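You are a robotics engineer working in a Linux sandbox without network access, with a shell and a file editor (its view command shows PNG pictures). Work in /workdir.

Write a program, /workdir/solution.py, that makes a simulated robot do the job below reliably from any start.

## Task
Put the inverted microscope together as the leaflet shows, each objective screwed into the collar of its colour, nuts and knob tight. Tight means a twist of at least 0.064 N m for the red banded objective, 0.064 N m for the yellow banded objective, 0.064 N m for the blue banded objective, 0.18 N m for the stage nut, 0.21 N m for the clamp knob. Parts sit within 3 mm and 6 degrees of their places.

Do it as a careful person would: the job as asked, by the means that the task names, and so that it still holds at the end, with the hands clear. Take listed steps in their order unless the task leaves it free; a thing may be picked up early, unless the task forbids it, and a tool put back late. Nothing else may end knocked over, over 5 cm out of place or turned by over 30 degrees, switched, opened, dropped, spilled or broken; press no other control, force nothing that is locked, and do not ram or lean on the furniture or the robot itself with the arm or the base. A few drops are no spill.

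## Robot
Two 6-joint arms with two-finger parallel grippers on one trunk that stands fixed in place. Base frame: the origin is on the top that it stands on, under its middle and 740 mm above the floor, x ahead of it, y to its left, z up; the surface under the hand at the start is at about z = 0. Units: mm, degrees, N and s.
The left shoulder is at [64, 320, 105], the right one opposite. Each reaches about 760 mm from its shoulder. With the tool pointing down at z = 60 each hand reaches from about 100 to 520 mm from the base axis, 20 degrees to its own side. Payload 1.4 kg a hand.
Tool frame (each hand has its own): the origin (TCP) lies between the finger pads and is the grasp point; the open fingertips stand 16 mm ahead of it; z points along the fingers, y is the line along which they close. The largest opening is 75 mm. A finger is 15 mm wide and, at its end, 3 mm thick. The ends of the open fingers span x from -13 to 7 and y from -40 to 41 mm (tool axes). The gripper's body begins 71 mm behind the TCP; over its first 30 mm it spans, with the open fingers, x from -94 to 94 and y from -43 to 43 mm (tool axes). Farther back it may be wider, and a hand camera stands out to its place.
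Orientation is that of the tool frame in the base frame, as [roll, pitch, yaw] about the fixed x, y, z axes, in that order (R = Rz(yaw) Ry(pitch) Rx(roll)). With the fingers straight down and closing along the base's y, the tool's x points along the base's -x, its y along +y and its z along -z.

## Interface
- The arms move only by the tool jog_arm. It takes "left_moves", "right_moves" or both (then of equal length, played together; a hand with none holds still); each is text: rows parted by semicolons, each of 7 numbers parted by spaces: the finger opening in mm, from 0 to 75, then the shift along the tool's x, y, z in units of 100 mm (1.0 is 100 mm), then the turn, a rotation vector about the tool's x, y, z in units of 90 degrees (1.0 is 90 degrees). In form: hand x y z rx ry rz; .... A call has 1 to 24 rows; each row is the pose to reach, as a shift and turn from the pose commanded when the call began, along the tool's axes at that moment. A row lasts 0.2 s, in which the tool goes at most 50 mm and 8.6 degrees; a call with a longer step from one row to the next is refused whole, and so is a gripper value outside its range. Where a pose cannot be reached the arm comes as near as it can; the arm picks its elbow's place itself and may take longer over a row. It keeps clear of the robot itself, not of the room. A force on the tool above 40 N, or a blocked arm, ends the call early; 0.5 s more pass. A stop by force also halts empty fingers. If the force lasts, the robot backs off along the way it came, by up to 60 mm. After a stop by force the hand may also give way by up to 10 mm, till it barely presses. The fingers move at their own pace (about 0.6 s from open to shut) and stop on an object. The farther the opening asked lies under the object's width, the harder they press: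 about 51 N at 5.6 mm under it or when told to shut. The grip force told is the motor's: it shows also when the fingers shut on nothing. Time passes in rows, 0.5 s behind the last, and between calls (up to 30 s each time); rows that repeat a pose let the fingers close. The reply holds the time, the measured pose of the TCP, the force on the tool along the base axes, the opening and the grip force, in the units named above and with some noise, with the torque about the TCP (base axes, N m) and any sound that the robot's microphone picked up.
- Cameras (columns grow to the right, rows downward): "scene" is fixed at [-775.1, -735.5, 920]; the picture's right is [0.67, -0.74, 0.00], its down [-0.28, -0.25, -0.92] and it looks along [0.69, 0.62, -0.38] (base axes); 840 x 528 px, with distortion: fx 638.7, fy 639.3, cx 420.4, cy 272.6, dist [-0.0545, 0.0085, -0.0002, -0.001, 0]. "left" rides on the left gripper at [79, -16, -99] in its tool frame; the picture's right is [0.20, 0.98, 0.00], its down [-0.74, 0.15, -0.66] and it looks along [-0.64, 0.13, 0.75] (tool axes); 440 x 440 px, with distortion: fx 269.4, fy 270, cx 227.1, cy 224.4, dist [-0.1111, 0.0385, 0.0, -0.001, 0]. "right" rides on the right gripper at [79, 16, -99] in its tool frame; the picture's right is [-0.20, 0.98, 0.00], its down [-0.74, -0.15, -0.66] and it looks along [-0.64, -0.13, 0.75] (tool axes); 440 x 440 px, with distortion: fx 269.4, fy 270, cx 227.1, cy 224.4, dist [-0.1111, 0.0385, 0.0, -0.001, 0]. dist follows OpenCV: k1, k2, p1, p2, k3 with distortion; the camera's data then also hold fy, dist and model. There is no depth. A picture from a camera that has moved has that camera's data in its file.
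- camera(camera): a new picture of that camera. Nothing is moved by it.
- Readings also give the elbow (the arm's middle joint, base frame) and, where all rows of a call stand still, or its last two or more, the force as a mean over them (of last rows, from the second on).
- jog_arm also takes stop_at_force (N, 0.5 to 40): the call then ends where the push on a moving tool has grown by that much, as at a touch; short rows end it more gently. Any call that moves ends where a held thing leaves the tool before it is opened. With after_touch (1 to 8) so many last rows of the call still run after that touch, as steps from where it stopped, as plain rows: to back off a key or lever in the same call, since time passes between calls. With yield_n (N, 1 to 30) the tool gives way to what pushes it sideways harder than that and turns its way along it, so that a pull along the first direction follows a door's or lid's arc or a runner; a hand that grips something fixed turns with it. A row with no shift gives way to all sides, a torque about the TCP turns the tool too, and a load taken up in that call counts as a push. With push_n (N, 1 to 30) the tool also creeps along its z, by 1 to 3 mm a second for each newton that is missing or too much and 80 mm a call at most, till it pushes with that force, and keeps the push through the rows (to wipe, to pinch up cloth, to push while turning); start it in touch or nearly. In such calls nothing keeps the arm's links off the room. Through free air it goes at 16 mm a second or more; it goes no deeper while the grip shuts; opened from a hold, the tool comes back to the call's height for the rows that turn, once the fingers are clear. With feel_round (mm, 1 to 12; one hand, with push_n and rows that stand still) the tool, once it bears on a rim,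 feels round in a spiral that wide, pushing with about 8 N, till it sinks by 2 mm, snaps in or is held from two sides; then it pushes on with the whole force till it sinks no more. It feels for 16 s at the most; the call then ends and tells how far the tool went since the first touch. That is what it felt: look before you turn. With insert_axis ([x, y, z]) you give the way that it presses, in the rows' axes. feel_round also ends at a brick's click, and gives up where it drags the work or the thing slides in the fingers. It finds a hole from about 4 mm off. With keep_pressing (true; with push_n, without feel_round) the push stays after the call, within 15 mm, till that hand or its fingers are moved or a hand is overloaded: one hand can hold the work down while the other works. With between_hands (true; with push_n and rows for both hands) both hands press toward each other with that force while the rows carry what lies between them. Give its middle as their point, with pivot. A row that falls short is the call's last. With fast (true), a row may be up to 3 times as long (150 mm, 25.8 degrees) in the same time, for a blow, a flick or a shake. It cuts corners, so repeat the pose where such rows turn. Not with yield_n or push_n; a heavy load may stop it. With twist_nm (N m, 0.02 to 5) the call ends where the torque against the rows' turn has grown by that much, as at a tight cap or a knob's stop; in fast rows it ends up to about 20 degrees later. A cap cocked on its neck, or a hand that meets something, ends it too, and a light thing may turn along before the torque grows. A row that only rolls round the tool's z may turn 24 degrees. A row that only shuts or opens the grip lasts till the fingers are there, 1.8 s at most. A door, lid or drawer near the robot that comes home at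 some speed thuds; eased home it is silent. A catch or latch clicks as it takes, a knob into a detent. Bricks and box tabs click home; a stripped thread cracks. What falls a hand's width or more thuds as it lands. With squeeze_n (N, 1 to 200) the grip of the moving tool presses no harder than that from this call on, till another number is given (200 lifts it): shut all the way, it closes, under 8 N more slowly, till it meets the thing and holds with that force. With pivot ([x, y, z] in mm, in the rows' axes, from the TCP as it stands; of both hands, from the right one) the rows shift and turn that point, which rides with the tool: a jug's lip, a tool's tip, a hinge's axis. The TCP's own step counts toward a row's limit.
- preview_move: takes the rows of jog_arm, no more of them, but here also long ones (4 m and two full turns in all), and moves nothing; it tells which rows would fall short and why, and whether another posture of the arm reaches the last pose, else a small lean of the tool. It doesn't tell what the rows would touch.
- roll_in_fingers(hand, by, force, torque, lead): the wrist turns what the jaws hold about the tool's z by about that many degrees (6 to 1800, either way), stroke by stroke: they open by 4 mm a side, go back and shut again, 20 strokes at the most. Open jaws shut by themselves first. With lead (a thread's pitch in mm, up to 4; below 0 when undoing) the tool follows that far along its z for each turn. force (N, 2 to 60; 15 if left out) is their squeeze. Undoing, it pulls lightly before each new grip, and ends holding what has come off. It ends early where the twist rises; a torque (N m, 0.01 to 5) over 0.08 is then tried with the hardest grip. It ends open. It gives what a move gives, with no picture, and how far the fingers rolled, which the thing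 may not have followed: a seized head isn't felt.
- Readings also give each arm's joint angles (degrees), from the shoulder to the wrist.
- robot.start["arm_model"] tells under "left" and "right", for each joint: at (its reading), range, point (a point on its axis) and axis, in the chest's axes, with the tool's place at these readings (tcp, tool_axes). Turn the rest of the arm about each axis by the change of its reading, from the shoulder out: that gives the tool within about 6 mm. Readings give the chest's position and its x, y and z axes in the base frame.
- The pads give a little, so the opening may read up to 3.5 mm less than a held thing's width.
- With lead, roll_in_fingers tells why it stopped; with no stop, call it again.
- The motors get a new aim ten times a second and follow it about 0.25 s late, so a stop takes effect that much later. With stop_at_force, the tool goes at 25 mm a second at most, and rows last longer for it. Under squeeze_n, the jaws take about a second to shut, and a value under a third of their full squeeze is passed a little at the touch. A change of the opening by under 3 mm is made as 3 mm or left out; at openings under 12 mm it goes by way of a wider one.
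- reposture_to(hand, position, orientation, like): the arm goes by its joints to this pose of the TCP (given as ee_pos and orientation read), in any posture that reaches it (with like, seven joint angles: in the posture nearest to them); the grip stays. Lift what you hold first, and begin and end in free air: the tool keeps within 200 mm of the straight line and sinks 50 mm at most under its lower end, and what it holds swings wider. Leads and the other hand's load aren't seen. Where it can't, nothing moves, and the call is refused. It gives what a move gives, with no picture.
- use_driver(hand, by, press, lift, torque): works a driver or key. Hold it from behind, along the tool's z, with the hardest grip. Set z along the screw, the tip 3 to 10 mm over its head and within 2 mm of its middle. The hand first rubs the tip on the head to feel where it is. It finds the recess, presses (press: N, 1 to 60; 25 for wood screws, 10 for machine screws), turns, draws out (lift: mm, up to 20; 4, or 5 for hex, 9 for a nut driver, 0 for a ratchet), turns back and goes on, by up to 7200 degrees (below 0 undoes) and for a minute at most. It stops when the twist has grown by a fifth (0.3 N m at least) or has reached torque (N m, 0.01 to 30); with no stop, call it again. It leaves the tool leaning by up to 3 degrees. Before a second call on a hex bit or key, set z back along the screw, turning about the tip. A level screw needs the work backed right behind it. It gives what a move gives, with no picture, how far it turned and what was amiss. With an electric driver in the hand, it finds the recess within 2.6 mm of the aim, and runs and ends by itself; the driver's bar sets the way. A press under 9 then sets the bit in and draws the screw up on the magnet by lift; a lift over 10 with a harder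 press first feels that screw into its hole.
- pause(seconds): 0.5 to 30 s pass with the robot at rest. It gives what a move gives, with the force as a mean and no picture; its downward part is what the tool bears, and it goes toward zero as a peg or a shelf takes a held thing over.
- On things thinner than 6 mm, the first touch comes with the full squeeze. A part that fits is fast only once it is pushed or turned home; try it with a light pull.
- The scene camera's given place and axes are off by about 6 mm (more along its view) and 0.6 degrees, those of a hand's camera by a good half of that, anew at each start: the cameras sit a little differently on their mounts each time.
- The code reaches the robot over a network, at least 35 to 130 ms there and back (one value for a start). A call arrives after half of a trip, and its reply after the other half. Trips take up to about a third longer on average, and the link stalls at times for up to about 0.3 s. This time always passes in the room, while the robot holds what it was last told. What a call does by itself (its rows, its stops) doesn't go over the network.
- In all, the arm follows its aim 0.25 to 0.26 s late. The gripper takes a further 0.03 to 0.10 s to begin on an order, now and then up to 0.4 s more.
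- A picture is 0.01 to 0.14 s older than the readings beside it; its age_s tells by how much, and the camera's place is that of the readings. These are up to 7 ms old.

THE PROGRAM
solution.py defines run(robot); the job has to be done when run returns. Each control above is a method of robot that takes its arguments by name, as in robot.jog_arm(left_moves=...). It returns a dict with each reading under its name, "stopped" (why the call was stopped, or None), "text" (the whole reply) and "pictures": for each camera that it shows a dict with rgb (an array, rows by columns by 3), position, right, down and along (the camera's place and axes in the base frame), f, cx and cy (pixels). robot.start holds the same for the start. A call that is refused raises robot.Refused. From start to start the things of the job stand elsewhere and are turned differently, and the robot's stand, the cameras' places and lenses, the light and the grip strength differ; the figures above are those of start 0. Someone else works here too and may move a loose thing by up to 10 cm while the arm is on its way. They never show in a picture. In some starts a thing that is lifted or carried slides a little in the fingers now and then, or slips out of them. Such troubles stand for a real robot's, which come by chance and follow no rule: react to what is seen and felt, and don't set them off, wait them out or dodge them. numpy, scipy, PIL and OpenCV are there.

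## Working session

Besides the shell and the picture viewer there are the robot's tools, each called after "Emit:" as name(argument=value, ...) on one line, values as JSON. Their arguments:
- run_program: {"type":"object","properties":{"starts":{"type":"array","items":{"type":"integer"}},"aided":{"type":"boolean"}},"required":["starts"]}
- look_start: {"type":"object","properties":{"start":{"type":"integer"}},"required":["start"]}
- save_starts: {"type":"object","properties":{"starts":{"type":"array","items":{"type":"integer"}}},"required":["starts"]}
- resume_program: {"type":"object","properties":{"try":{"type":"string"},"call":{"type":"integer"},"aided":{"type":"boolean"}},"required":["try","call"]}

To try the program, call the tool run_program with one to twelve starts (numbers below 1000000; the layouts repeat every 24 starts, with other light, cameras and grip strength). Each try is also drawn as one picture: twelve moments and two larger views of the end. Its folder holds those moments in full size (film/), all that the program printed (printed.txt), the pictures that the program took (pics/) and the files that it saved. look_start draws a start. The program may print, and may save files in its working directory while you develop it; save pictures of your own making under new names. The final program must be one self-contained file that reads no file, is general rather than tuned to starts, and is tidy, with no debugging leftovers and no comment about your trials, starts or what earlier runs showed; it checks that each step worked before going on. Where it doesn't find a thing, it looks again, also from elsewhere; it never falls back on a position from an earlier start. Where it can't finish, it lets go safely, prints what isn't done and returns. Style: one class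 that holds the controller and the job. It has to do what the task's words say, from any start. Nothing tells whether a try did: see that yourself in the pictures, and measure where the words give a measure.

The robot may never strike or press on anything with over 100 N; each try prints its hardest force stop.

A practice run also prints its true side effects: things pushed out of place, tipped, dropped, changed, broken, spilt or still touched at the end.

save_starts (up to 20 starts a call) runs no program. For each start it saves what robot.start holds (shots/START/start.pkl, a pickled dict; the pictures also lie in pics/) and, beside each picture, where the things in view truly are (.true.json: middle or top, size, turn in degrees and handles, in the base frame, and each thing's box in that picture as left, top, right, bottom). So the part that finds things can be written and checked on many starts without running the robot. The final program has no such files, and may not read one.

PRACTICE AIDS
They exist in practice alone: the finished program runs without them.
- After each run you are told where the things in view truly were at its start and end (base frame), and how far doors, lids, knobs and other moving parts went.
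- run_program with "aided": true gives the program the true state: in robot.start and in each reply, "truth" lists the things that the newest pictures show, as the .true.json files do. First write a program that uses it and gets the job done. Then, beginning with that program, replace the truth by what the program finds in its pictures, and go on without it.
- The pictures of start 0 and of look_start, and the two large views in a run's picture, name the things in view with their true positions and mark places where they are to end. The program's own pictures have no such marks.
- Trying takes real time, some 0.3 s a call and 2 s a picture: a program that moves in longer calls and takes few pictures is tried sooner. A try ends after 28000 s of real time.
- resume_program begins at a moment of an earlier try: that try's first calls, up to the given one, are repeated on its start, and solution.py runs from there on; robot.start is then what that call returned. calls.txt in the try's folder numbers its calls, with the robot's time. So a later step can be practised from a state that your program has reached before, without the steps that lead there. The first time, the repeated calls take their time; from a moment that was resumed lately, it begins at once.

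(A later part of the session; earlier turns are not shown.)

```bash
cd /workdir; ls; wc -l src/*.py; cat dev/build.sh; cat src/a_head.py
```

```text
dev
pics
runs
shots
solution.py
src
src_026
src_032
src_035
src_040
start0
v
   571 src/a_head.py
   582 src/b_see.py
   253 src/c_move.py
   446 src/d_job.py
  1852 total
#!/bin/sh
cd /workdir; cat src/[a-d]_*.py dev/tail.py > solution.py; python3 -c "import ast;ast.parse(open('solution.py').read())"
"""Puts the inverted microscope together as its leaflet shows.

The hand cameras are matched against models of the stand, the parts and the
fingers. One Kalman filter turns those matches into the poses of all things and
into the errors of both arms, so every picture also improves the calibration.
Lengths are in mm and angles in degrees; poses are 4 x 4 matrices.
"""
from types import SimpleNamespace as Record

import cv2
import numpy as np
from scipy.sparse.csgraph import shortest_path
from scipy.spatial import cKDTree
from scipy.spatial.transform import Rotation

X, Y, Z = np.eye(3)


# ---------------------------------------------------------------- poses

def pose(place=(0, 0, 0), turn=(0, 0, 0)):
    """Pose from a position and a rotation vector; both may be stacks."""
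    place, turn = np.broadcast_arrays(np.asarray(place, float), np.asarray(turn, float))
    out = np.zeros(place.shape[:-1] + (4, 4))
    out[..., :3, :3] = Rotation.from_rotvec(np.radians(turn).reshape(-1, 3)).as_matrix().reshape(place.shape + (3,))
    out[..., :3, 3] = place
    out[..., 3, 3] = 1
    return out


def spin(axis, angle):
    return pose(turn=np.multiply.outer(angle, axis))


def shift(axis, length):
    return pose(np.multiply.outer(length, axis))


def twist(six):
    return pose(six[..., :3], six[..., 3:])


def untwist(frame):
    turn = Rotation.from_matrix(frame[..., :3, :3].reshape(-1, 3, 3)).as_rotvec(degrees=True)
    return np.concatenate([frame[..., :3, 3], turn.reshape(frame.shape[:-2] + (3,))], -1)


def inverse(frame):
    return np.linalg.inv(frame)


def carry(frame, points):
    """Points given in a frame, expressed in the frame's parent."""
    return np.asarray(points, float) @ np.swapaxes(frame[..., :3, :3], -1, -2) + frame[..., None, :3, 3]


def norm(vectors):
    return np.linalg.norm(vectors, axis=-1)


def unit(vectors):
    return vectors / np.maximum(norm(vectors), 1e-9)[..., None]


def screws(frame):
    """World motions (velocity at the origin, turn) for 1 mm or 1 degree along each axis of a frame."""
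    axes = frame[:3, :3]
    return np.block([[axes, np.cross(frame[:3, 3], np.radians(axes).T).T], [0 * axes, np.radians(axes)]])


def grid(*ranges):
    return np.stack(np.meshgrid(*ranges, indexing='ij'), -1).reshape(-1, len(ranges))


# ---------------------------------------------------------------- models

# Colour of each material against the table's: log red/green, log blue/green and
# log brightness, then the spread of the hue and of the brightness.
COLOURS = np.array([
    [0., 0., -.05, .05, .35],
    [.02, -.01, -.05, .07, .55],
    [.06, -.08, 0., .045, .5],
    [.02, 0., -1.25, .12, .45],
    [.9, -.06, -.7, .4, .6],
    [.22, -1.1, -.1, .45, .6],
    [-.45, .5, -.5, .27, .6],
    [.27, -.85, -.2, .35, .85],
    [-.65, -.48, -.7, .3, .7],
    [-.9, .02, -.55, .3, .5],
    [.48, .05, -.2, .22, .6],
    [.04, -.05, .35, .05, .4]])
TABLE, STEEL, CREAM, BLACK, RED, YELLOW, BLUE, BRASS, GREEN, TEAL, PINK, PAPER = range(len(COLOURS))
SOFT = 'no sharp edge'


def lathe(*profile, frame=np.eye(4), solid=True):
    """A turned body. The profile runs up its outside and down its inside: (radius, height, material onward)."""
    origin, (across, along, axis) = frame[:3, 3], frame[:3, :3].T
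    cones = [[*origin, *axis, *a[:2], *b[:2], a[2]] for a, b in zip(profile, profile[1:])]
    arcs = [[*origin + axis * z, *across * r, *along * r] for r, z, *rest in profile if r and SOFT not in rest]
    radii, heights = np.array([point[:2] for point in profile]).T
    middle = frame @ shift(Z, (heights.max() + heights.min()) / 2)
    return dict(cones=cones, arcs=arcs, solids=[[*inverse(middle)[:3].flat, radii.max(), 0, np.ptp(heights) / 2]] * solid)


def corners(x0, x1, y, z):
    return np.array([(x0, -y, z), (x1, -y, z), (x1, y, z), (x0, y, z)], float)


def band(first, second, material, edges=''):
    """Four faces between two rings of corners, with edges on the first ring (a), the second (b) or between (c)."""
    a, b = np.roll(first, -1, 0), np.roll(second, -1, 0)
    ends = dict(a=np.c_[first, a], b=np.c_[second, b], c=np.c_[first, second])
    return dict(quads=np.c_[first, a, b, second, [material] * 4], lines=[line for key in edges for line in ends[key]])


def block(x0, x1, y, z0, z1, material, edges='abc', hole=None, solid=True):
    """A box, with an upright rectangular hole (half length, half width) if one is given."""
    top, x = corners(x0, x1, y, z1), (x0 + x1) / 2
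    dx, dy = hole or (0, 0)
    mouth = corners(x - dx, x + dx, dy, z1)
    pieces = [band(corners(x0, x1, y, z0), top, material, edges), band(top, mouth, material, 'b' * bool(hole))]
    if hole:
        pieces.append(band(mouth, corners(x - dx, x + dx, dy, z0), material))
    box = [*pose((-x, 0, -(z0 + z1) / 2))[:3].flat, (x1 - x0) / 2, y, (z1 - z0) / 2]
    return merged(*pieces, dict(solids=[box] * solid))


def merged(*pieces):
    widths = dict(cones=11, quads=13, arcs=9, lines=6, solids=15)
    return {key: np.array([row for piece in pieces for row in piece.get(key, ())], float).reshape(-1, width)
            for key, width in widths.items()}


def model(*pieces):
    """Faces (cones, quads), edges (arcs, lines), solids to keep clear of, and a ball round it all."""
    body = Record(**merged(*pieces))
    ends = np.r_[body.cones[:, [0, 1, 2, 3, 4, 5, 6, 7]], body.cones[:, [0, 1, 2, 3, 4, 5, 8, 9]]]
    points = np.r_[ends[:, :3] + ends[:, 3:6] * ends[:, 7:], body.quads[:, :12].reshape(-1, 3)]
    reach = np.r_[ends[:, 6], np.zeros(4 * len(body.quads))]
    body.centre = (points.min(0) + points.max(0)) / 2
    body.radius = (norm(points - body.centre) + reach).max()
    return body


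def moved(body, frame):
    """A model after a rigid move."""
    def turned(rows, offset=0):
        return (rows.reshape(-1, 3) @ frame[:3, :3].T + offset).reshape(rows.shape)

    cones, quads, arcs, solids, origin = body.cones, body.quads, body.arcs, body.solids, frame[:3, 3]
    return model(dict(cones=np.c_[turned(cones[:, :3], origin), turned(cones[:, 3:6]), cones[:, 6:]],
                      quads=np.c_[turned(quads[:, :12], origin), quads[:, 12:]],
                      arcs=np.c_[turned(arcs[:, :3], origin), turned(arcs[:, 3:])], lines=turned(body.lines, origin),
                      solids=np.c_[(solids[:, :12].reshape(-1, 3, 4) @ inverse(frame)).reshape(-1, 12), solids[:, 12:]]))


def edge_points(body, eye, density):
    """Points, tangents and curve numbers of a model's edges and outlines, about `density` to a radian of view."""
    walls = body.cones[body.cones[:, 9] > body.cones[:, 7]]
    origin, axis, (r0, z0, r1, z1) = walls[:, :3], walls[:, 3:6], walls[:, 6:10].T[..., None]
    height = ((eye - origin) * axis).sum(1, keepdims=True)
    toward = eye - origin - axis * height
    cos = np.clip((r0 + (r1 - r0) * (height - z0) / (z1 - z0)) / (norm(toward)[:, None] + 1e-6), -1, 1)
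    lines = [body.lines]
    for side in (1, -1):
        out = unit(toward) * cos + side * np.cross(axis, unit(toward)) * np.sqrt(1 - cos ** 2)
        lines.append(np.c_[origin + axis * z0 + out * r0, origin + axis * z1 + out * r1][abs(cos[:, 0]) < .99])
    lines = np.vstack(lines)
    curves = np.r_[body.arcs, np.c_[lines[:, :3], lines[:, 3:] - lines[:, :3], 0 * lines[:, :3]]]
    is_arc = np.arange(len(curves)) < len(body.arcs)
    length = norm(curves[:, 3:6]) * np.where(is_arc, 2 * np.pi, 1)
    counts = np.clip(np.round(length * density / norm(curves[:, :3] - eye)), 0, 70).astype(int)
    curve = np.repeat(np.arange(len(curves)), counts)
    t = ((np.arange(len(curve)) - (np.cumsum(counts) - counts)[curve] + .5) / counts[curve])[:, None]
    start, u, v = np.split(curves[curve], 3, axis=1)
    cos, sin, is_arc = np.cos(2 * np.pi * t), np.sin(2 * np.pi * t), is_arc[curve, None]
    return start + np.where(is_arc, u * cos + v * sin, u * t), unit(np.where(is_arc, v * cos - u * sin, u)), curve


def hits(body, eye, rays):
    """Distance to the first face of a model along each ray, and that face's material."""
    with np.errstate(all='ignore'):
        axis, offset, (r0, z0, r1, z1) = body.cones[:, 3:6], eye - body.cones[:, :3], body.cones[:, 6:10].T
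        height, climb = (offset * axis).sum(1), rays @ axis.T
        ee, ed, dd = (offset ** 2).sum(1) - height ** 2, rays @ offset.T - climb * height, 1 - climb ** 2
        slope = (r1 - r0) / (z1 - z0)
        radius = r0 + slope * (height - z0)
        a, b = dd - (slope * climb) ** 2, ed - radius * slope * climb
        root = np.sqrt(b * b - a * (ee - radius ** 2) - .05 * abs(a))
        flat = (z0 - height) / climb
        r = np.sqrt(ee + 2 * flat * ed + flat ** 2 * dd)
        cones = np.where((z0 == z1) & ((r - r0) * (r - r1) <= 0) & (flat > 0), flat, np.inf)
        for t in ((-b - root) / a, (root - b) / a):
            z = height + t * climb
            cones = np.where(((z - z0) * (z - z1) <= 0) & (t > 0) & (t < cones), t, cones)
        quad = body.quads[:, :12].reshape(-1, 4, 3) - eye
        normal = np.cross(quad[:, 2] - quad[:, 0], quad[:, 3] - quad[:, 1])
        t = (quad[:, 0] * normal).sum(1) / (rays @ normal.T)
        side = [rays @ np.cross(quad[:, i - 1], quad[:, i]).T for i in range(4)]
        within = (np.minimum.reduce(side) >= -1e-6) | (np.maximum.reduce(side) <= 1e-6)
        depths = np.c_[cones, np.where(within & (t > 0), t, np.inf)]
    return depths.min(1), np.r_[body.cones[:, 10], body.quads[:, 12]].astype(int)[depths.argmin(1)]


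TUBES = [pose((-138.9, y, 121.5), -25 * Y) for y in (32, -32)]
STUDS = [(-67.5, 62), (67.5, -62)]
LAMP_RING = shift(X, -112.5)
COLLARS = {RED: spin(Z, 180) @ shift(X, 28), YELLOW: spin(Z, 60) @ shift(X, 28), BLUE: spin(Z, -60) @ shift(X, 28)}


def stand_model():
    """The stand, seen from the middle of its four posts; x points from the eyepiece tubes to the pillar's socket."""
    pieces = [block(-155.1, 140.7, 75, 0, 44, CREAM, ''), block(-149.1, 134.7, 69, 44, 50, CREAM, ''),
              lathe((19.85, 50, STEEL, SOFT), (19.85, 52.2, STEEL), (0, 52.2), frame=shift(X, 28)),
              block(22, 34, 4, 52, 62.3, STEEL), block(90.8, 134.4, 25.8, 50, 99.8, CREAM, hole=(13.15, 16.16)),
              block(-150, -97, 59.6, 50, 77, CREAM, ''), block(-106, -97, 59.6, 77, 106, CREAM, ''),
              band(corners(-150, -97, 59.6, 77), corners(-98, -97, 59.6, 107), CREAM)]
    for side, x, tube in zip((1, -1), (-149.1, 134.7), TUBES):
        rounding = dict(solid=False)
        pieces += [
            lathe((6, -147, CREAM, SOFT), (6, 132, SOFT), frame=pose((0, 69 * side, 44), 90 * Y), **rounding),
            lathe((6, -67, CREAM, SOFT), (6, 67, SOFT), frame=pose((x, 0, 44), 90 * X), **rounding),
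            lathe((14.86, -31.7, BLACK), (14.86, 0, BLACK), (11.7, 0, BLACK), (11.7, -25, BLACK, SOFT), (0, -25), frame=tube),
            lathe((18.9, 75, BLACK), (18.9, 87.2, BLACK), (0, 87.2), frame=pose((-67.6, 0, 28), -90 * side * X)),
            dict(lines=[(-140, 75.2 * side, z, 125, 75.2 * side, z) for z in (8, 10.9)])]
    pieces += [lathe((6.95, 50, STEEL), (6.95, 110, STEEL), (0, 110), frame=pose((x, y, 0)))
               for x in (67.5, -67.5) for y in (62, -62)]
    pieces += [lathe((3, 110, STEEL, SOFT), (3, 131.3, STEEL, SOFT), (0, 132), frame=pose((x, y, 0))) for x, y in STUDS]
    return model(*pieces)


def finger_model(side):
    """One finger in the tool's axes, with its pad at y = 0."""
    def ring(z, far, thick):
        return np.array([(6.6, 0, z), (6.6, side * thick, z), (far, side * thick, z), (far, side * (8 - z) / 18, z)])

    rings = [ring(15.5, -3.5, 2.3), ring(-12.5, -28.7, 7.1), ring(-56, -68.3, 25.3), ring(-64, -75, 25.3)]
    lines = np.array([(6.6, 2.92, 12, 6.6, 6.68, -9), (6.9, 8.37, -16, 6.6, 23.71, -52),
                      (-10.05, -.29, 8, -58.22, 2.77, -45)])
    return model(*[band(a, b, BLACK) for a, b in zip(rings, rings[1:])], dict(lines=lines * ([1, side, 1] * 2)))


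def objective_model(height, colour):
    return model(lathe((8.2, 0, BRASS), (8.2, 5, STEEL, SOFT), (11.3, 5, STEEL), (11.2, height - 14, colour),
                       (11.2, height - 8, STEEL), (11.2, height - 7.2, STEEL, SOFT), (4.9, height, STEEL),
                       (2.7, height, BLACK), (0, height)))


def nut_model(radius, height, material):
    ribs = radius + .38
    return model(lathe((radius - 6, 0, material), (radius - 6, 4, material, SOFT), (radius, 4, material),
                       (ribs, 4.8, material, SOFT), (ribs, height - .8, material, SOFT), (radius, height, material),
                       (3, height, BLACK), (0, height)))


def leaflet_model():
    """The board on its easel, with the dark patch of its last drawing. It leans back along x."""
    board = shift(Z, 4.4) @ spin(Y, -60)
    sheet, patch = carry(board, corners(0, 302, 210.3, 0)), carry(board @ shift(Y, -146.5), corners(20, 72.2, 27.3, .9))
    return model(dict(quads=[[*sheet.flat, PAPER], [*patch.flat, BLACK]],
                      lines=np.r_[np.c_[sheet, np.roll(sheet, 1, 0)], np.c_[patch, np.roll(patch, 1, 0)]],
                      solids=[[*inverse(board @ pose((151, 0, -20)))[:3].flat, 158, 218, 25],
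                              [*pose((-110, 0, -20))[:3].flat, 90, 210, 20]]))


FINGERS = [finger_model(1), finger_model(-1)]
PALM = model(block(-94, 8, 70, -110, -62, BLACK, ''), band(corners(-94, 8, 70, -62), corners(-94, 8, 0, -62), BLACK))
MODELS = {
    'stand': stand_model(),
    'leaflet': leaflet_model(),
    'nosepiece': model(
        lathe((42.75, 0, STEEL), (42.75, 6.1, STEEL), (0, 6.1)),
        lathe((10.6, 6.1, BLACK), (10.6, 25, BLACK), (0, 25)),
        *[lathe((14.2, 6.1, colour), (14.2, 12.75, colour), (9.24, 12.75, colour), (9.24, 6.1), frame=frame)
          for colour, frame in COLLARS.items()]),
    'red objective': objective_model(33, RED),
    'yellow objective': objective_model(39, YELLOW),
    'blue objective': objective_model(45, BLUE),
    'stage plate': model(
        band(corners(-80, 80, 75, 0), corners(-80, 80, 75, 10), BLACK, 'abc'),
        band(corners(-80, 80, 75, 10), corners(-30, 30, 30, 10), BLACK),
        lathe((45, 10, BLACK, SOFT), (24.3, 10, BLACK), (22, 7, BLACK, SOFT), (22, 0), solid=False),
        *[lathe((3.6, 10, BLACK), (3.6, 0, SOFT), frame=pose((x, y, 0)), solid=False) for x, y in STUDS],
        dict(solids=block(-80, 80, 75, 0, 10, BLACK)['solids'])),
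    'stage nut': nut_model(13, 14, BRASS),
    'dish ring': model(lathe((21.6, 0, STEEL), (21.6, 7, STEEL, SOFT), (29, 7, STEEL), (29, 17, STEEL), (18.8, 17, STEEL),
                             (18, 12, STEEL, SOFT), (13.85, 12, STEEL), (13.85, 0))),
    'culture dish': model(lathe((17.6, 1.2, PINK), (17.6, 6.1, PINK), (0, 6.1)),
< truncated lines 310-322 >
...(15.85, 12.5, GREEN, SOFT),
                                (15.5, 13.4, GREEN), (12.8, 13.9, GREEN), (0, 13.9))),
    'lamp housing': model(lathe((24.75, 0, TEAL), (24.75, 43.8, TEAL), (18.9, 50, TEAL), (0, 50))),
    'eyepiece': model(lathe((11.3, 0, STEEL), (11.3, 22, BLACK, SOFT), (14.9, 22, BLACK), (14.9, 32.2, STEEL),
                            (14.9, 34.6, BLACK), (14.9, 44, BLACK), (12.4, 44, BLACK, SOFT), (12.4, 53, BLACK, SOFT),
                            (11.6, 54, BLACK), (7.9, 54, STEEL), (0, 54))),
    'eyecup': model(lathe((16.4, 0, BLACK), (16.4, 12, BLACK, SOFT), (19, 14.4, BLACK), (19, 20, BLACK),
                          (15.5, 20, BLACK, SOFT), (14.3, 18.2, BLACK), (13, 12, BLACK, SOFT), (13, .7))),
}


# ---------------------------------------------------------------- the arms

# Each joint's place in the frame before it, and its axis: heading, shoulder,
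# elbow, wrist pitch, wrist side, roll.
JOINTS = [((0, 0, 0), Z), ((20, 0, 105), Y), ((0, 0, 264), Y), ((-60, 0, 245), Y), ((0, 0, 74), -X), ((0, 0, 0), Z)]
TOOL = pose((44, 0, 165.9))
LIMITS = np.array([(-140, 140), (-86, 116), (5, 172), (-86, 86), (-85, 85), (-115, 115)])
MIDDLE = np.array([0, 20, 90, 60, 0, 0])

# An arm's errors, as slices of its share of the filter's state: a small shift
# and turn ahead of each joint and of the tool, each joint's gain, bend and
# sag, the camera's mount, each joint's play, and the drift that none of these explain.
LINKS = slice(0, 42)
GAIN, BEND, SAG, MOUNT, PLAY, DRIFT = (slice(first, first + 6) for first in range(42, 78, 6))
ARM_SPREAD = np.r_[
    [0] * 6, (.5, .5, .5, .15, 2, .15), (.5, .5, .5, .15, 2, .15), (.5, .5, .5, .15, 2, .15),
    (.5, .5, .5, 2, .15, .15), (.5, .5, .5, .15, .15, 2), (.5, .5, .5, .15, .15, .15),
    [1.] * 6, [.3] * 6, (0, .3, .3, .3, 0, 0), (3, 3, 4, .25, .25, .25),
    (.14, .04, .04, .06, .1, .1), (.33, .33, .33, .1, .1, .1)]
# All places are reckoned from the left arm's foot, so the right one's takes up the errors of both.
FOOT_SPREAD = {'left': (0, 0, 3, 1, 1, 0), 'right': (22, 4, 3, 1, 1, 3)}


def chain(base, joints, errors=np.zeros(len(ARM_SPREAD))):
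    """Frames of the six joints and of the tool. Joints or errors may be stacks."""
    offset = (joints - MIDDLE) / 100
    lean = np.sin(np.radians(np.cumsum(joints * [0, 1, 1, 1, 0, 0], -1)))
    load = np.cumsum(lean[..., ::-1] * [0, 0, .3, .5, .5, 0], -1)[..., ::-1]
    joints = joints + errors[..., GAIN] * offset + errors[..., BEND] * offset ** 2 + errors[..., SAG] * load + errors[..., PLAY]
    slips = twist(errors[..., LINKS].reshape(errors.shape[:-1] + (7, 6)))
    frames = [base]
    for i, (place, axis) in enumerate(JOINTS):
        frames.append(frames[-1] @ pose(place) @ slips[..., i, :, :] @ spin(axis, joints[..., i]))
    return frames[1:] + [frames[-1] @ TOOL @ slips[..., 6, :, :] @ twist(errors[..., DRIFT])]


def solve(base, tool):
    """Joint angles for tool poses, and how many degrees they have to spare (below zero: out of reach)."""
    wrist = inverse(base) @ tool @ inverse(TOOL)
    place = wrist[..., :3, 3]
    heading = np.degrees(np.arctan2(place[..., 1], place[..., 0]))
    axes = spin(Z, -heading) @ wrist
    pitch = np.arctan2(axes[..., 0, 2], axes[..., 2, 2]) % (2 * np.pi)
    side = np.degrees(np.arcsin(np.clip(axes[..., 1, 2], -1, 1)))
    roll = np.degrees(np.arctan2(-axes[..., 0, 1] * np.cos(pitch) + axes[..., 2, 1] * np.sin(pitch),
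                                 axes[..., 0, 0] * np.cos(pitch) - axes[..., 2, 0] * np.sin(pitch)))
    out, up = axes[..., 0, 3] - 20 - 74 * np.sin(pitch), axes[..., 2, 3] - 105 - 74 * np.cos(pitch)
    upper, fore = 264, np.hypot(60, 245)
    bend = np.arccos(np.clip((out ** 2 + up ** 2 - upper ** 2 - fore ** 2) / (2 * upper * fore), -1, 1))
    shoulder = np.degrees(np.arctan2(out, up) - np.arctan2(fore * np.sin(bend), upper + fore * np.cos(bend)))
    elbow = np.degrees(bend + np.arctan2(60, 245))
    joints = np.stack([heading, shoulder, elbow, np.degrees(pitch) - shoulder - elbow, side, roll], -1)
    spare = np.minimum(joints - LIMITS[:, 0], LIMITS[:, 1] - joints).min(-1)
    return joints, np.minimum(spare, np.degrees(bend) - 15)


def finger_balls():
    """Balls (x, y, z, radius) that fill the finger on the +y side, with its pad at y = 0."""
    balls = []
    for z in (14.3, 11, 7, 2.5, -3, -9, -16, -25, -36, -52):
        radius = np.interp(-z, (-15.5, 12.5, 56), (2.3, 7.1, 25.3)) / 2
        far = -3.5 + .9 * (z - 15.5) + radius
        balls += [(x, radius, z, radius) for x in np.linspace(6.6 - radius, far, 2 + int((6.6 - far) / (3.5 + 1.5 * radius)))]
    return np.array(balls)


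FINGER_BALLS = finger_balls()
PALM_BALLS = np.array([(x, y, -84, 21) for x in (-74, -44, -12) for y in (-26, 0, 26)]
                      + [(-90, y, -62, 7) for y in (-30, -10, 10, 30)]
                      + [(-44, 0, -120, 38), (-44, 0, -160, 38), (10, 0, -112, 22), (44, 0, -112, 22), (76, 0, -108, 20)])
# Balls of the links: the joint whose frame carries each, its place there and its radius.
LINK_BALLS = np.array([(0, 0, 0, 25, 50), (0, 0, 0, 65, 45)] + [(1, 0, 0, z, 42) for z in range(0, 265, 44)]
                      + [(2, -60, 0, z, 40) for z in range(20, 246, 45)] + [(3, 0, 0, 37, 40), (3, 0, 0, 74, 40)], float)
TRUNK = np.array([(0, 0, z, 55) for z in range(0, 500, 40)], float)
FOOT_PLATE = np.array([(0, 70, 0, 45), (0, -70, 0, 45)], float)


def hand_balls(gap, camera):
    finger = FINGER_BALLS + [0, gap / 2, 0, 0]
    return np.r_[finger, finger * [1, -1, 1, 1], PALM_BALLS, [[*camera[:3, 3], 20]]]


def cover(body, frame):
    """Small balls along the edges of a model at a pose."""
    points = edge_points(body, np.array([300., 200, 300]), 60)[0]
    return np.pad(carry(frame, points[::len(points) // 60 + 1]), ((0, 0), (0, 1)), constant_values=1)


def link_balls(frames):
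    return np.concatenate([carry(frames[joint], LINK_BALLS[LINK_BALLS[:, 0] == joint, 1:4]) for joint in range(4)], -2)


def between(points, radii, balls):
    """Least room between stacks of balls and other balls."""
    squares = ((points ** 2).sum(-1)[..., None] + (balls[..., None, :, :3] ** 2).sum(-1)
               - 2 * points @ np.swapaxes(balls[..., :3], -1, -2))
    return (np.sqrt(abs(squares)) - radii[:, None] - balls[..., None, :, 3]).min((-1, -2))


# ---------------------------------------------------------------- pictures

def project(view, points):
    """Pixels of points given in the camera's frame."""
    depth = np.maximum(points[..., 2], 1)
    x, y = points[..., 0] / depth, points[..., 1] / depth
    r = np.minimum(x * x + y * y, 2.5)
    k1, k2, p1, p2 = view.distortion[:4].tolist()
    (fx, _, cx), (_, fy, cy) = view.lens[:2].tolist()
    scale = 1 + (k1 + k2 * r) * r + 2 * (p1 * y + p2 * x)
    return np.stack([(x * scale + p2 * r) * fx + cx, (y * scale + p1 * r) * fy + cy], -1)


def rays_of(view, pixels):
    flat = cv2.undistortPoints(np.asarray(pixels, float).reshape(-1, 1, 2), view.lens, view.distortion)[:, 0]
    return unit(np.c_[flat, np.ones(len(flat))])


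def in_picture(view, pixels):
    return ((pixels > 4) & (pixels < np.array(view.image.shape[1::-1]) - 5)).all(-1)


def sample(image, pixels):
    pixels = pixels.astype(np.float32)
    return cv2.remap(image, pixels[..., 0], pixels[..., 1], cv2.INTER_CUBIC, borderMode=cv2.BORDER_REPLICATE)


def cast(scene, rays):
    """Depth, material and owner of what each ray from the camera meets. The scene lists (model, pose in the camera)."""
    depth, material, owner = np.full(len(rays), np.inf), np.full(len(rays), TABLE), np.full(len(rays), -1)
    for index, (body, frame) in enumerate(scene):
        centre = carry(frame, [body.centre])[0]
        spare = centre @ centre - body.radius ** 2
        near = np.flatnonzero(rays @ centre > (np.sqrt(spare) if spare > 0 else -np.inf))
        if len(near):
            distance, found = hits(body, inverse(frame)[:3, 3], rays[near] @ frame[:3, :3])
            first = distance < depth[near]
            depth[near[first]], material[near[first]], owner[near[first]] = distance[first], found[first], index
    return depth, material, owner


def subset(record, keep):
    return Record(**{key: value[keep] for key, value in vars(record).items()})


def thinned(edges, count):
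    return subset(edges, slice(None, None, len(edges.curve) // count + 1))


def slack_for(body):
    """Pixels by which a coarse search for a model may miss its edges."""
    return 2 if body.radius < 80 else 4 if body.radius < 150 else 5


def trace(view, scene, subjects, spacing=4., aside=2., framed=True):
    """The edge points of some of a scene's things that the camera should see, with the materials on both sides."""
    focal, parts = view.lens[0, 0], []
    for index in subjects:
        body, frame = scene[index]
        local, tangent, curve = edge_points(body, inverse(frame)[:3, 3], focal / spacing)
        parts.append((local, carry(frame, local), tangent @ frame[:3, :3].T, curve + 1000 * index))
    local, point, tangent, curve = map(np.concatenate, zip(*parts))
    pixel, distance = project(view, point), norm(point)
    along = project(view, point + .1 * tangent) - pixel
    edges = Record(local=local, point=point, pixel=pixel, normal=unit(along)[:, ::-1] * [1, -1], curve=curve, owner=curve // 1000)
    edges = subset(edges, (point[:, 2] > 20) & (norm(along) * distance > .025 * focal) & (in_picture(view, pixel) | (not framed)))
    edges = subset(edges, cast(scene, unit(edges.point))[0] > norm(edges.point) - .8)
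    step = np.c_[edges.normal, 0 * edges.curve] * edges.point[:, 2:] * aside / focal
    depth, material, owner = (x.reshape(2, -1).T for x in cast(scene, unit(np.r_[edges.point - step, edges.point + step])))
    edges.sides = material
    covered = (owner != edges.owner[:, None]) & (depth < norm(edges.point)[:, None] - 5)
    return subset(edges, ~covered.any(1))


def colour_steps(edges):
    """The change of log colour to expect across each edge."""
    red, blue, light = COLOURS[:, :3].T
    colours = np.c_[red, 0 * red, blue] + (light - (red + blue) / 3)[:, None]
    return colours[edges.sides[:, 1]] - colours[edges.sides[:, 0]]


def elbow_room(edges):
    """Pixels from each edge point to the next parallel edge that could be taken for it, backward and forward."""
    a, b = cKDTree(edges.pixel).query_pairs(9, output_type='ndarray').T
    a, b = np.r_[a, b], np.r_[b, a]
    strong, apart, normal = norm(colour_steps(edges)) > .5, edges.pixel[b] - edges.pixel[a], edges.normal[a]
    across = (apart * normal).sum(1)
    rival = ((edges.curve[a] != edges.curve[b]) & (abs((normal * edges.normal[b]).sum(1)) > .9)
             & (norm(apart) ** 2 - across ** 2 < 6) & ~strong[a])
    room = np.full((len(strong), 2), 99.)
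    np.minimum.at(room, (a[rival], (across[rival] > 0).astype(int)), abs(across[rival]))
    return room


def measure(view, edges, pixel, reach, room=None):
    """Offset along the normal to the likeliest edge in the picture, and a weight from 0 (none) to 1 (clear)."""
    steps = np.arange(-reach - 1, reach + 1.01, .5)
    line = pixel[:, None] + edges.normal[:, None] * steps[:, None]
    profile = sum(sample(view.image, line + edges.normal[:, None, ::-1] * [k, -k]) for k in (-1.2, 0, 1.2)) / 3
    slope, expected = profile[:, 2:] - profile[:, :-2], colour_steps(edges)
    signed = (slope * unit(expected)[:, None]).sum(2)
    strength = np.where(norm(expected)[:, None] > .5, np.maximum(signed, 0), norm(slope)) / np.sqrt(3) / view.grain
    before, here, after, steps = strength[:, :-2], strength[:, 1:-1], strength[:, 2:], steps[2:-2]
    peak = (here >= before) & (here > after) & (here > 1) & in_picture(view, line[:, 2:-2])
    if room is not None:
        peak &= (steps > -room[:, :1] / 2) & (steps < room[:, 1:] / 2)
    merit = peak * np.sqrt(np.minimum(here, 12)) * np.exp(-.5 * (steps / (.6 * reach)) ** 2)
    best = np.arange(len(pixel)), merit.argmax(1)
    fine = .25 * (before - after)[best] / np.minimum((before + after - 2 * here)[best], -1e-6)
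    return np.where(merit[best] > 0, steps[best[1]] + fine, reach), np.minimum(here[best] / 5, 1) * (merit[best] > 0)


def hues(image):
    """Log red/green, log blue/green and log brightness of each pixel."""
    logs = np.log(cv2.GaussianBlur(image, (0, 0), .7) + 8)
    return np.dstack([logs[..., 0] - logs[..., 1], logs[..., 2] - logs[..., 1], np.log(np.exp(logs).mean(2))])


def likeness(view, slack):
    """Maps of how well each pixel, or one within `slack`, shows each material and each of eight edge directions.

    With a wide slack, edges count less in clutter.
    """
    if slack not in view.maps:
        tone = hues(view.image) - view.table
        maps = [1 / (1 + (((tone[..., :2] - colour[:2]) ** 2).sum(2) / colour[3] ** 2
                          + ((tone[..., 2] - colour[2]) / colour[4]) ** 2) ** 2 / 6) for colour in COLOURS.astype(np.float32)]
        smooth = cv2.GaussianBlur(view.image, (0, 0), .6)
        across, down = (cv2.Sobel(smooth, cv2.CV_32F, *order, scale=1 / 8) for order in ((1, 0), (0, 1)))
        pixels = np.dstack(np.meshgrid(*map(np.arange, view.image.shape[1::-1])))
        for angle in np.arange(8) * np.pi / 8:
            cos, sin = float(np.cos(angle)), float(np.sin(angle))
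            steep = norm(across * cos + down * sin)
            crest = np.all([steep >= sample(steep, pixels + [k * cos, k * sin]) for k in (1, -1)], 0)
            clear = (steep - 1.3 * norm(down * cos - across * sin)) / view.grain
            maps.append(crest * np.clip(clear / 1.5 - .2, 0, 1))
        disc = cv2.getStructuringElement(cv2.MORPH_ELLIPSE, (2 * slack + 1,) * 2)
        near = np.array([cv2.dilate(m, disc) for m in maps[len(COLOURS):]])
        maps[len(COLOURS):] = near * (1 - .5 * (slack > 3) * np.roll(near, 4, 0))
        view.maps[slack] = np.array([cv2.GaussianBlur(m, (0, 0), .5 * slack) for m in maps], np.float32)
    return view.maps[slack]


def rate(view, edges, frames, slack):
    """How well traced edges agree with the picture at each of many poses in the camera, from 0 to 1."""
    maps = likeness(view, slack)
    pixel = project(view, carry(frames, edges.local).astype(np.float32))
    shown = in_picture(view, pixel)

    def read(layer, where):
        u, v = np.clip(where + .5, 0, np.array(maps.shape[:0:-1]) - 1).astype(int).transpose(2, 0, 1)
        return maps[layer, v, u], view.open[v, u]

    direction = np.round(np.arctan2(edges.normal[:, 1], edges.normal[:, 0]) * 8 / np.pi).astype(int) % 8
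    edge, free = read(direction + len(COLOURS), pixel)
    colour = [read(edges.sides[:, i], pixel + k * (slack + 1) * edges.normal)[0] for i, k in enumerate((-1, 1))]
    weight = np.where(edges.sides[:, 0] == edges.sides[:, 1], .4, 1)
    seen = weight * shown * free
    agreement = (.15 + .85 * edge) * (.1 + .9 * colour[0]) ** .5 * (.1 + .9 * colour[1]) ** .5
    return (agreement * seen).sum(1) / (.75 * seen.sum(1) + .25 * weight.sum() + 2)
```

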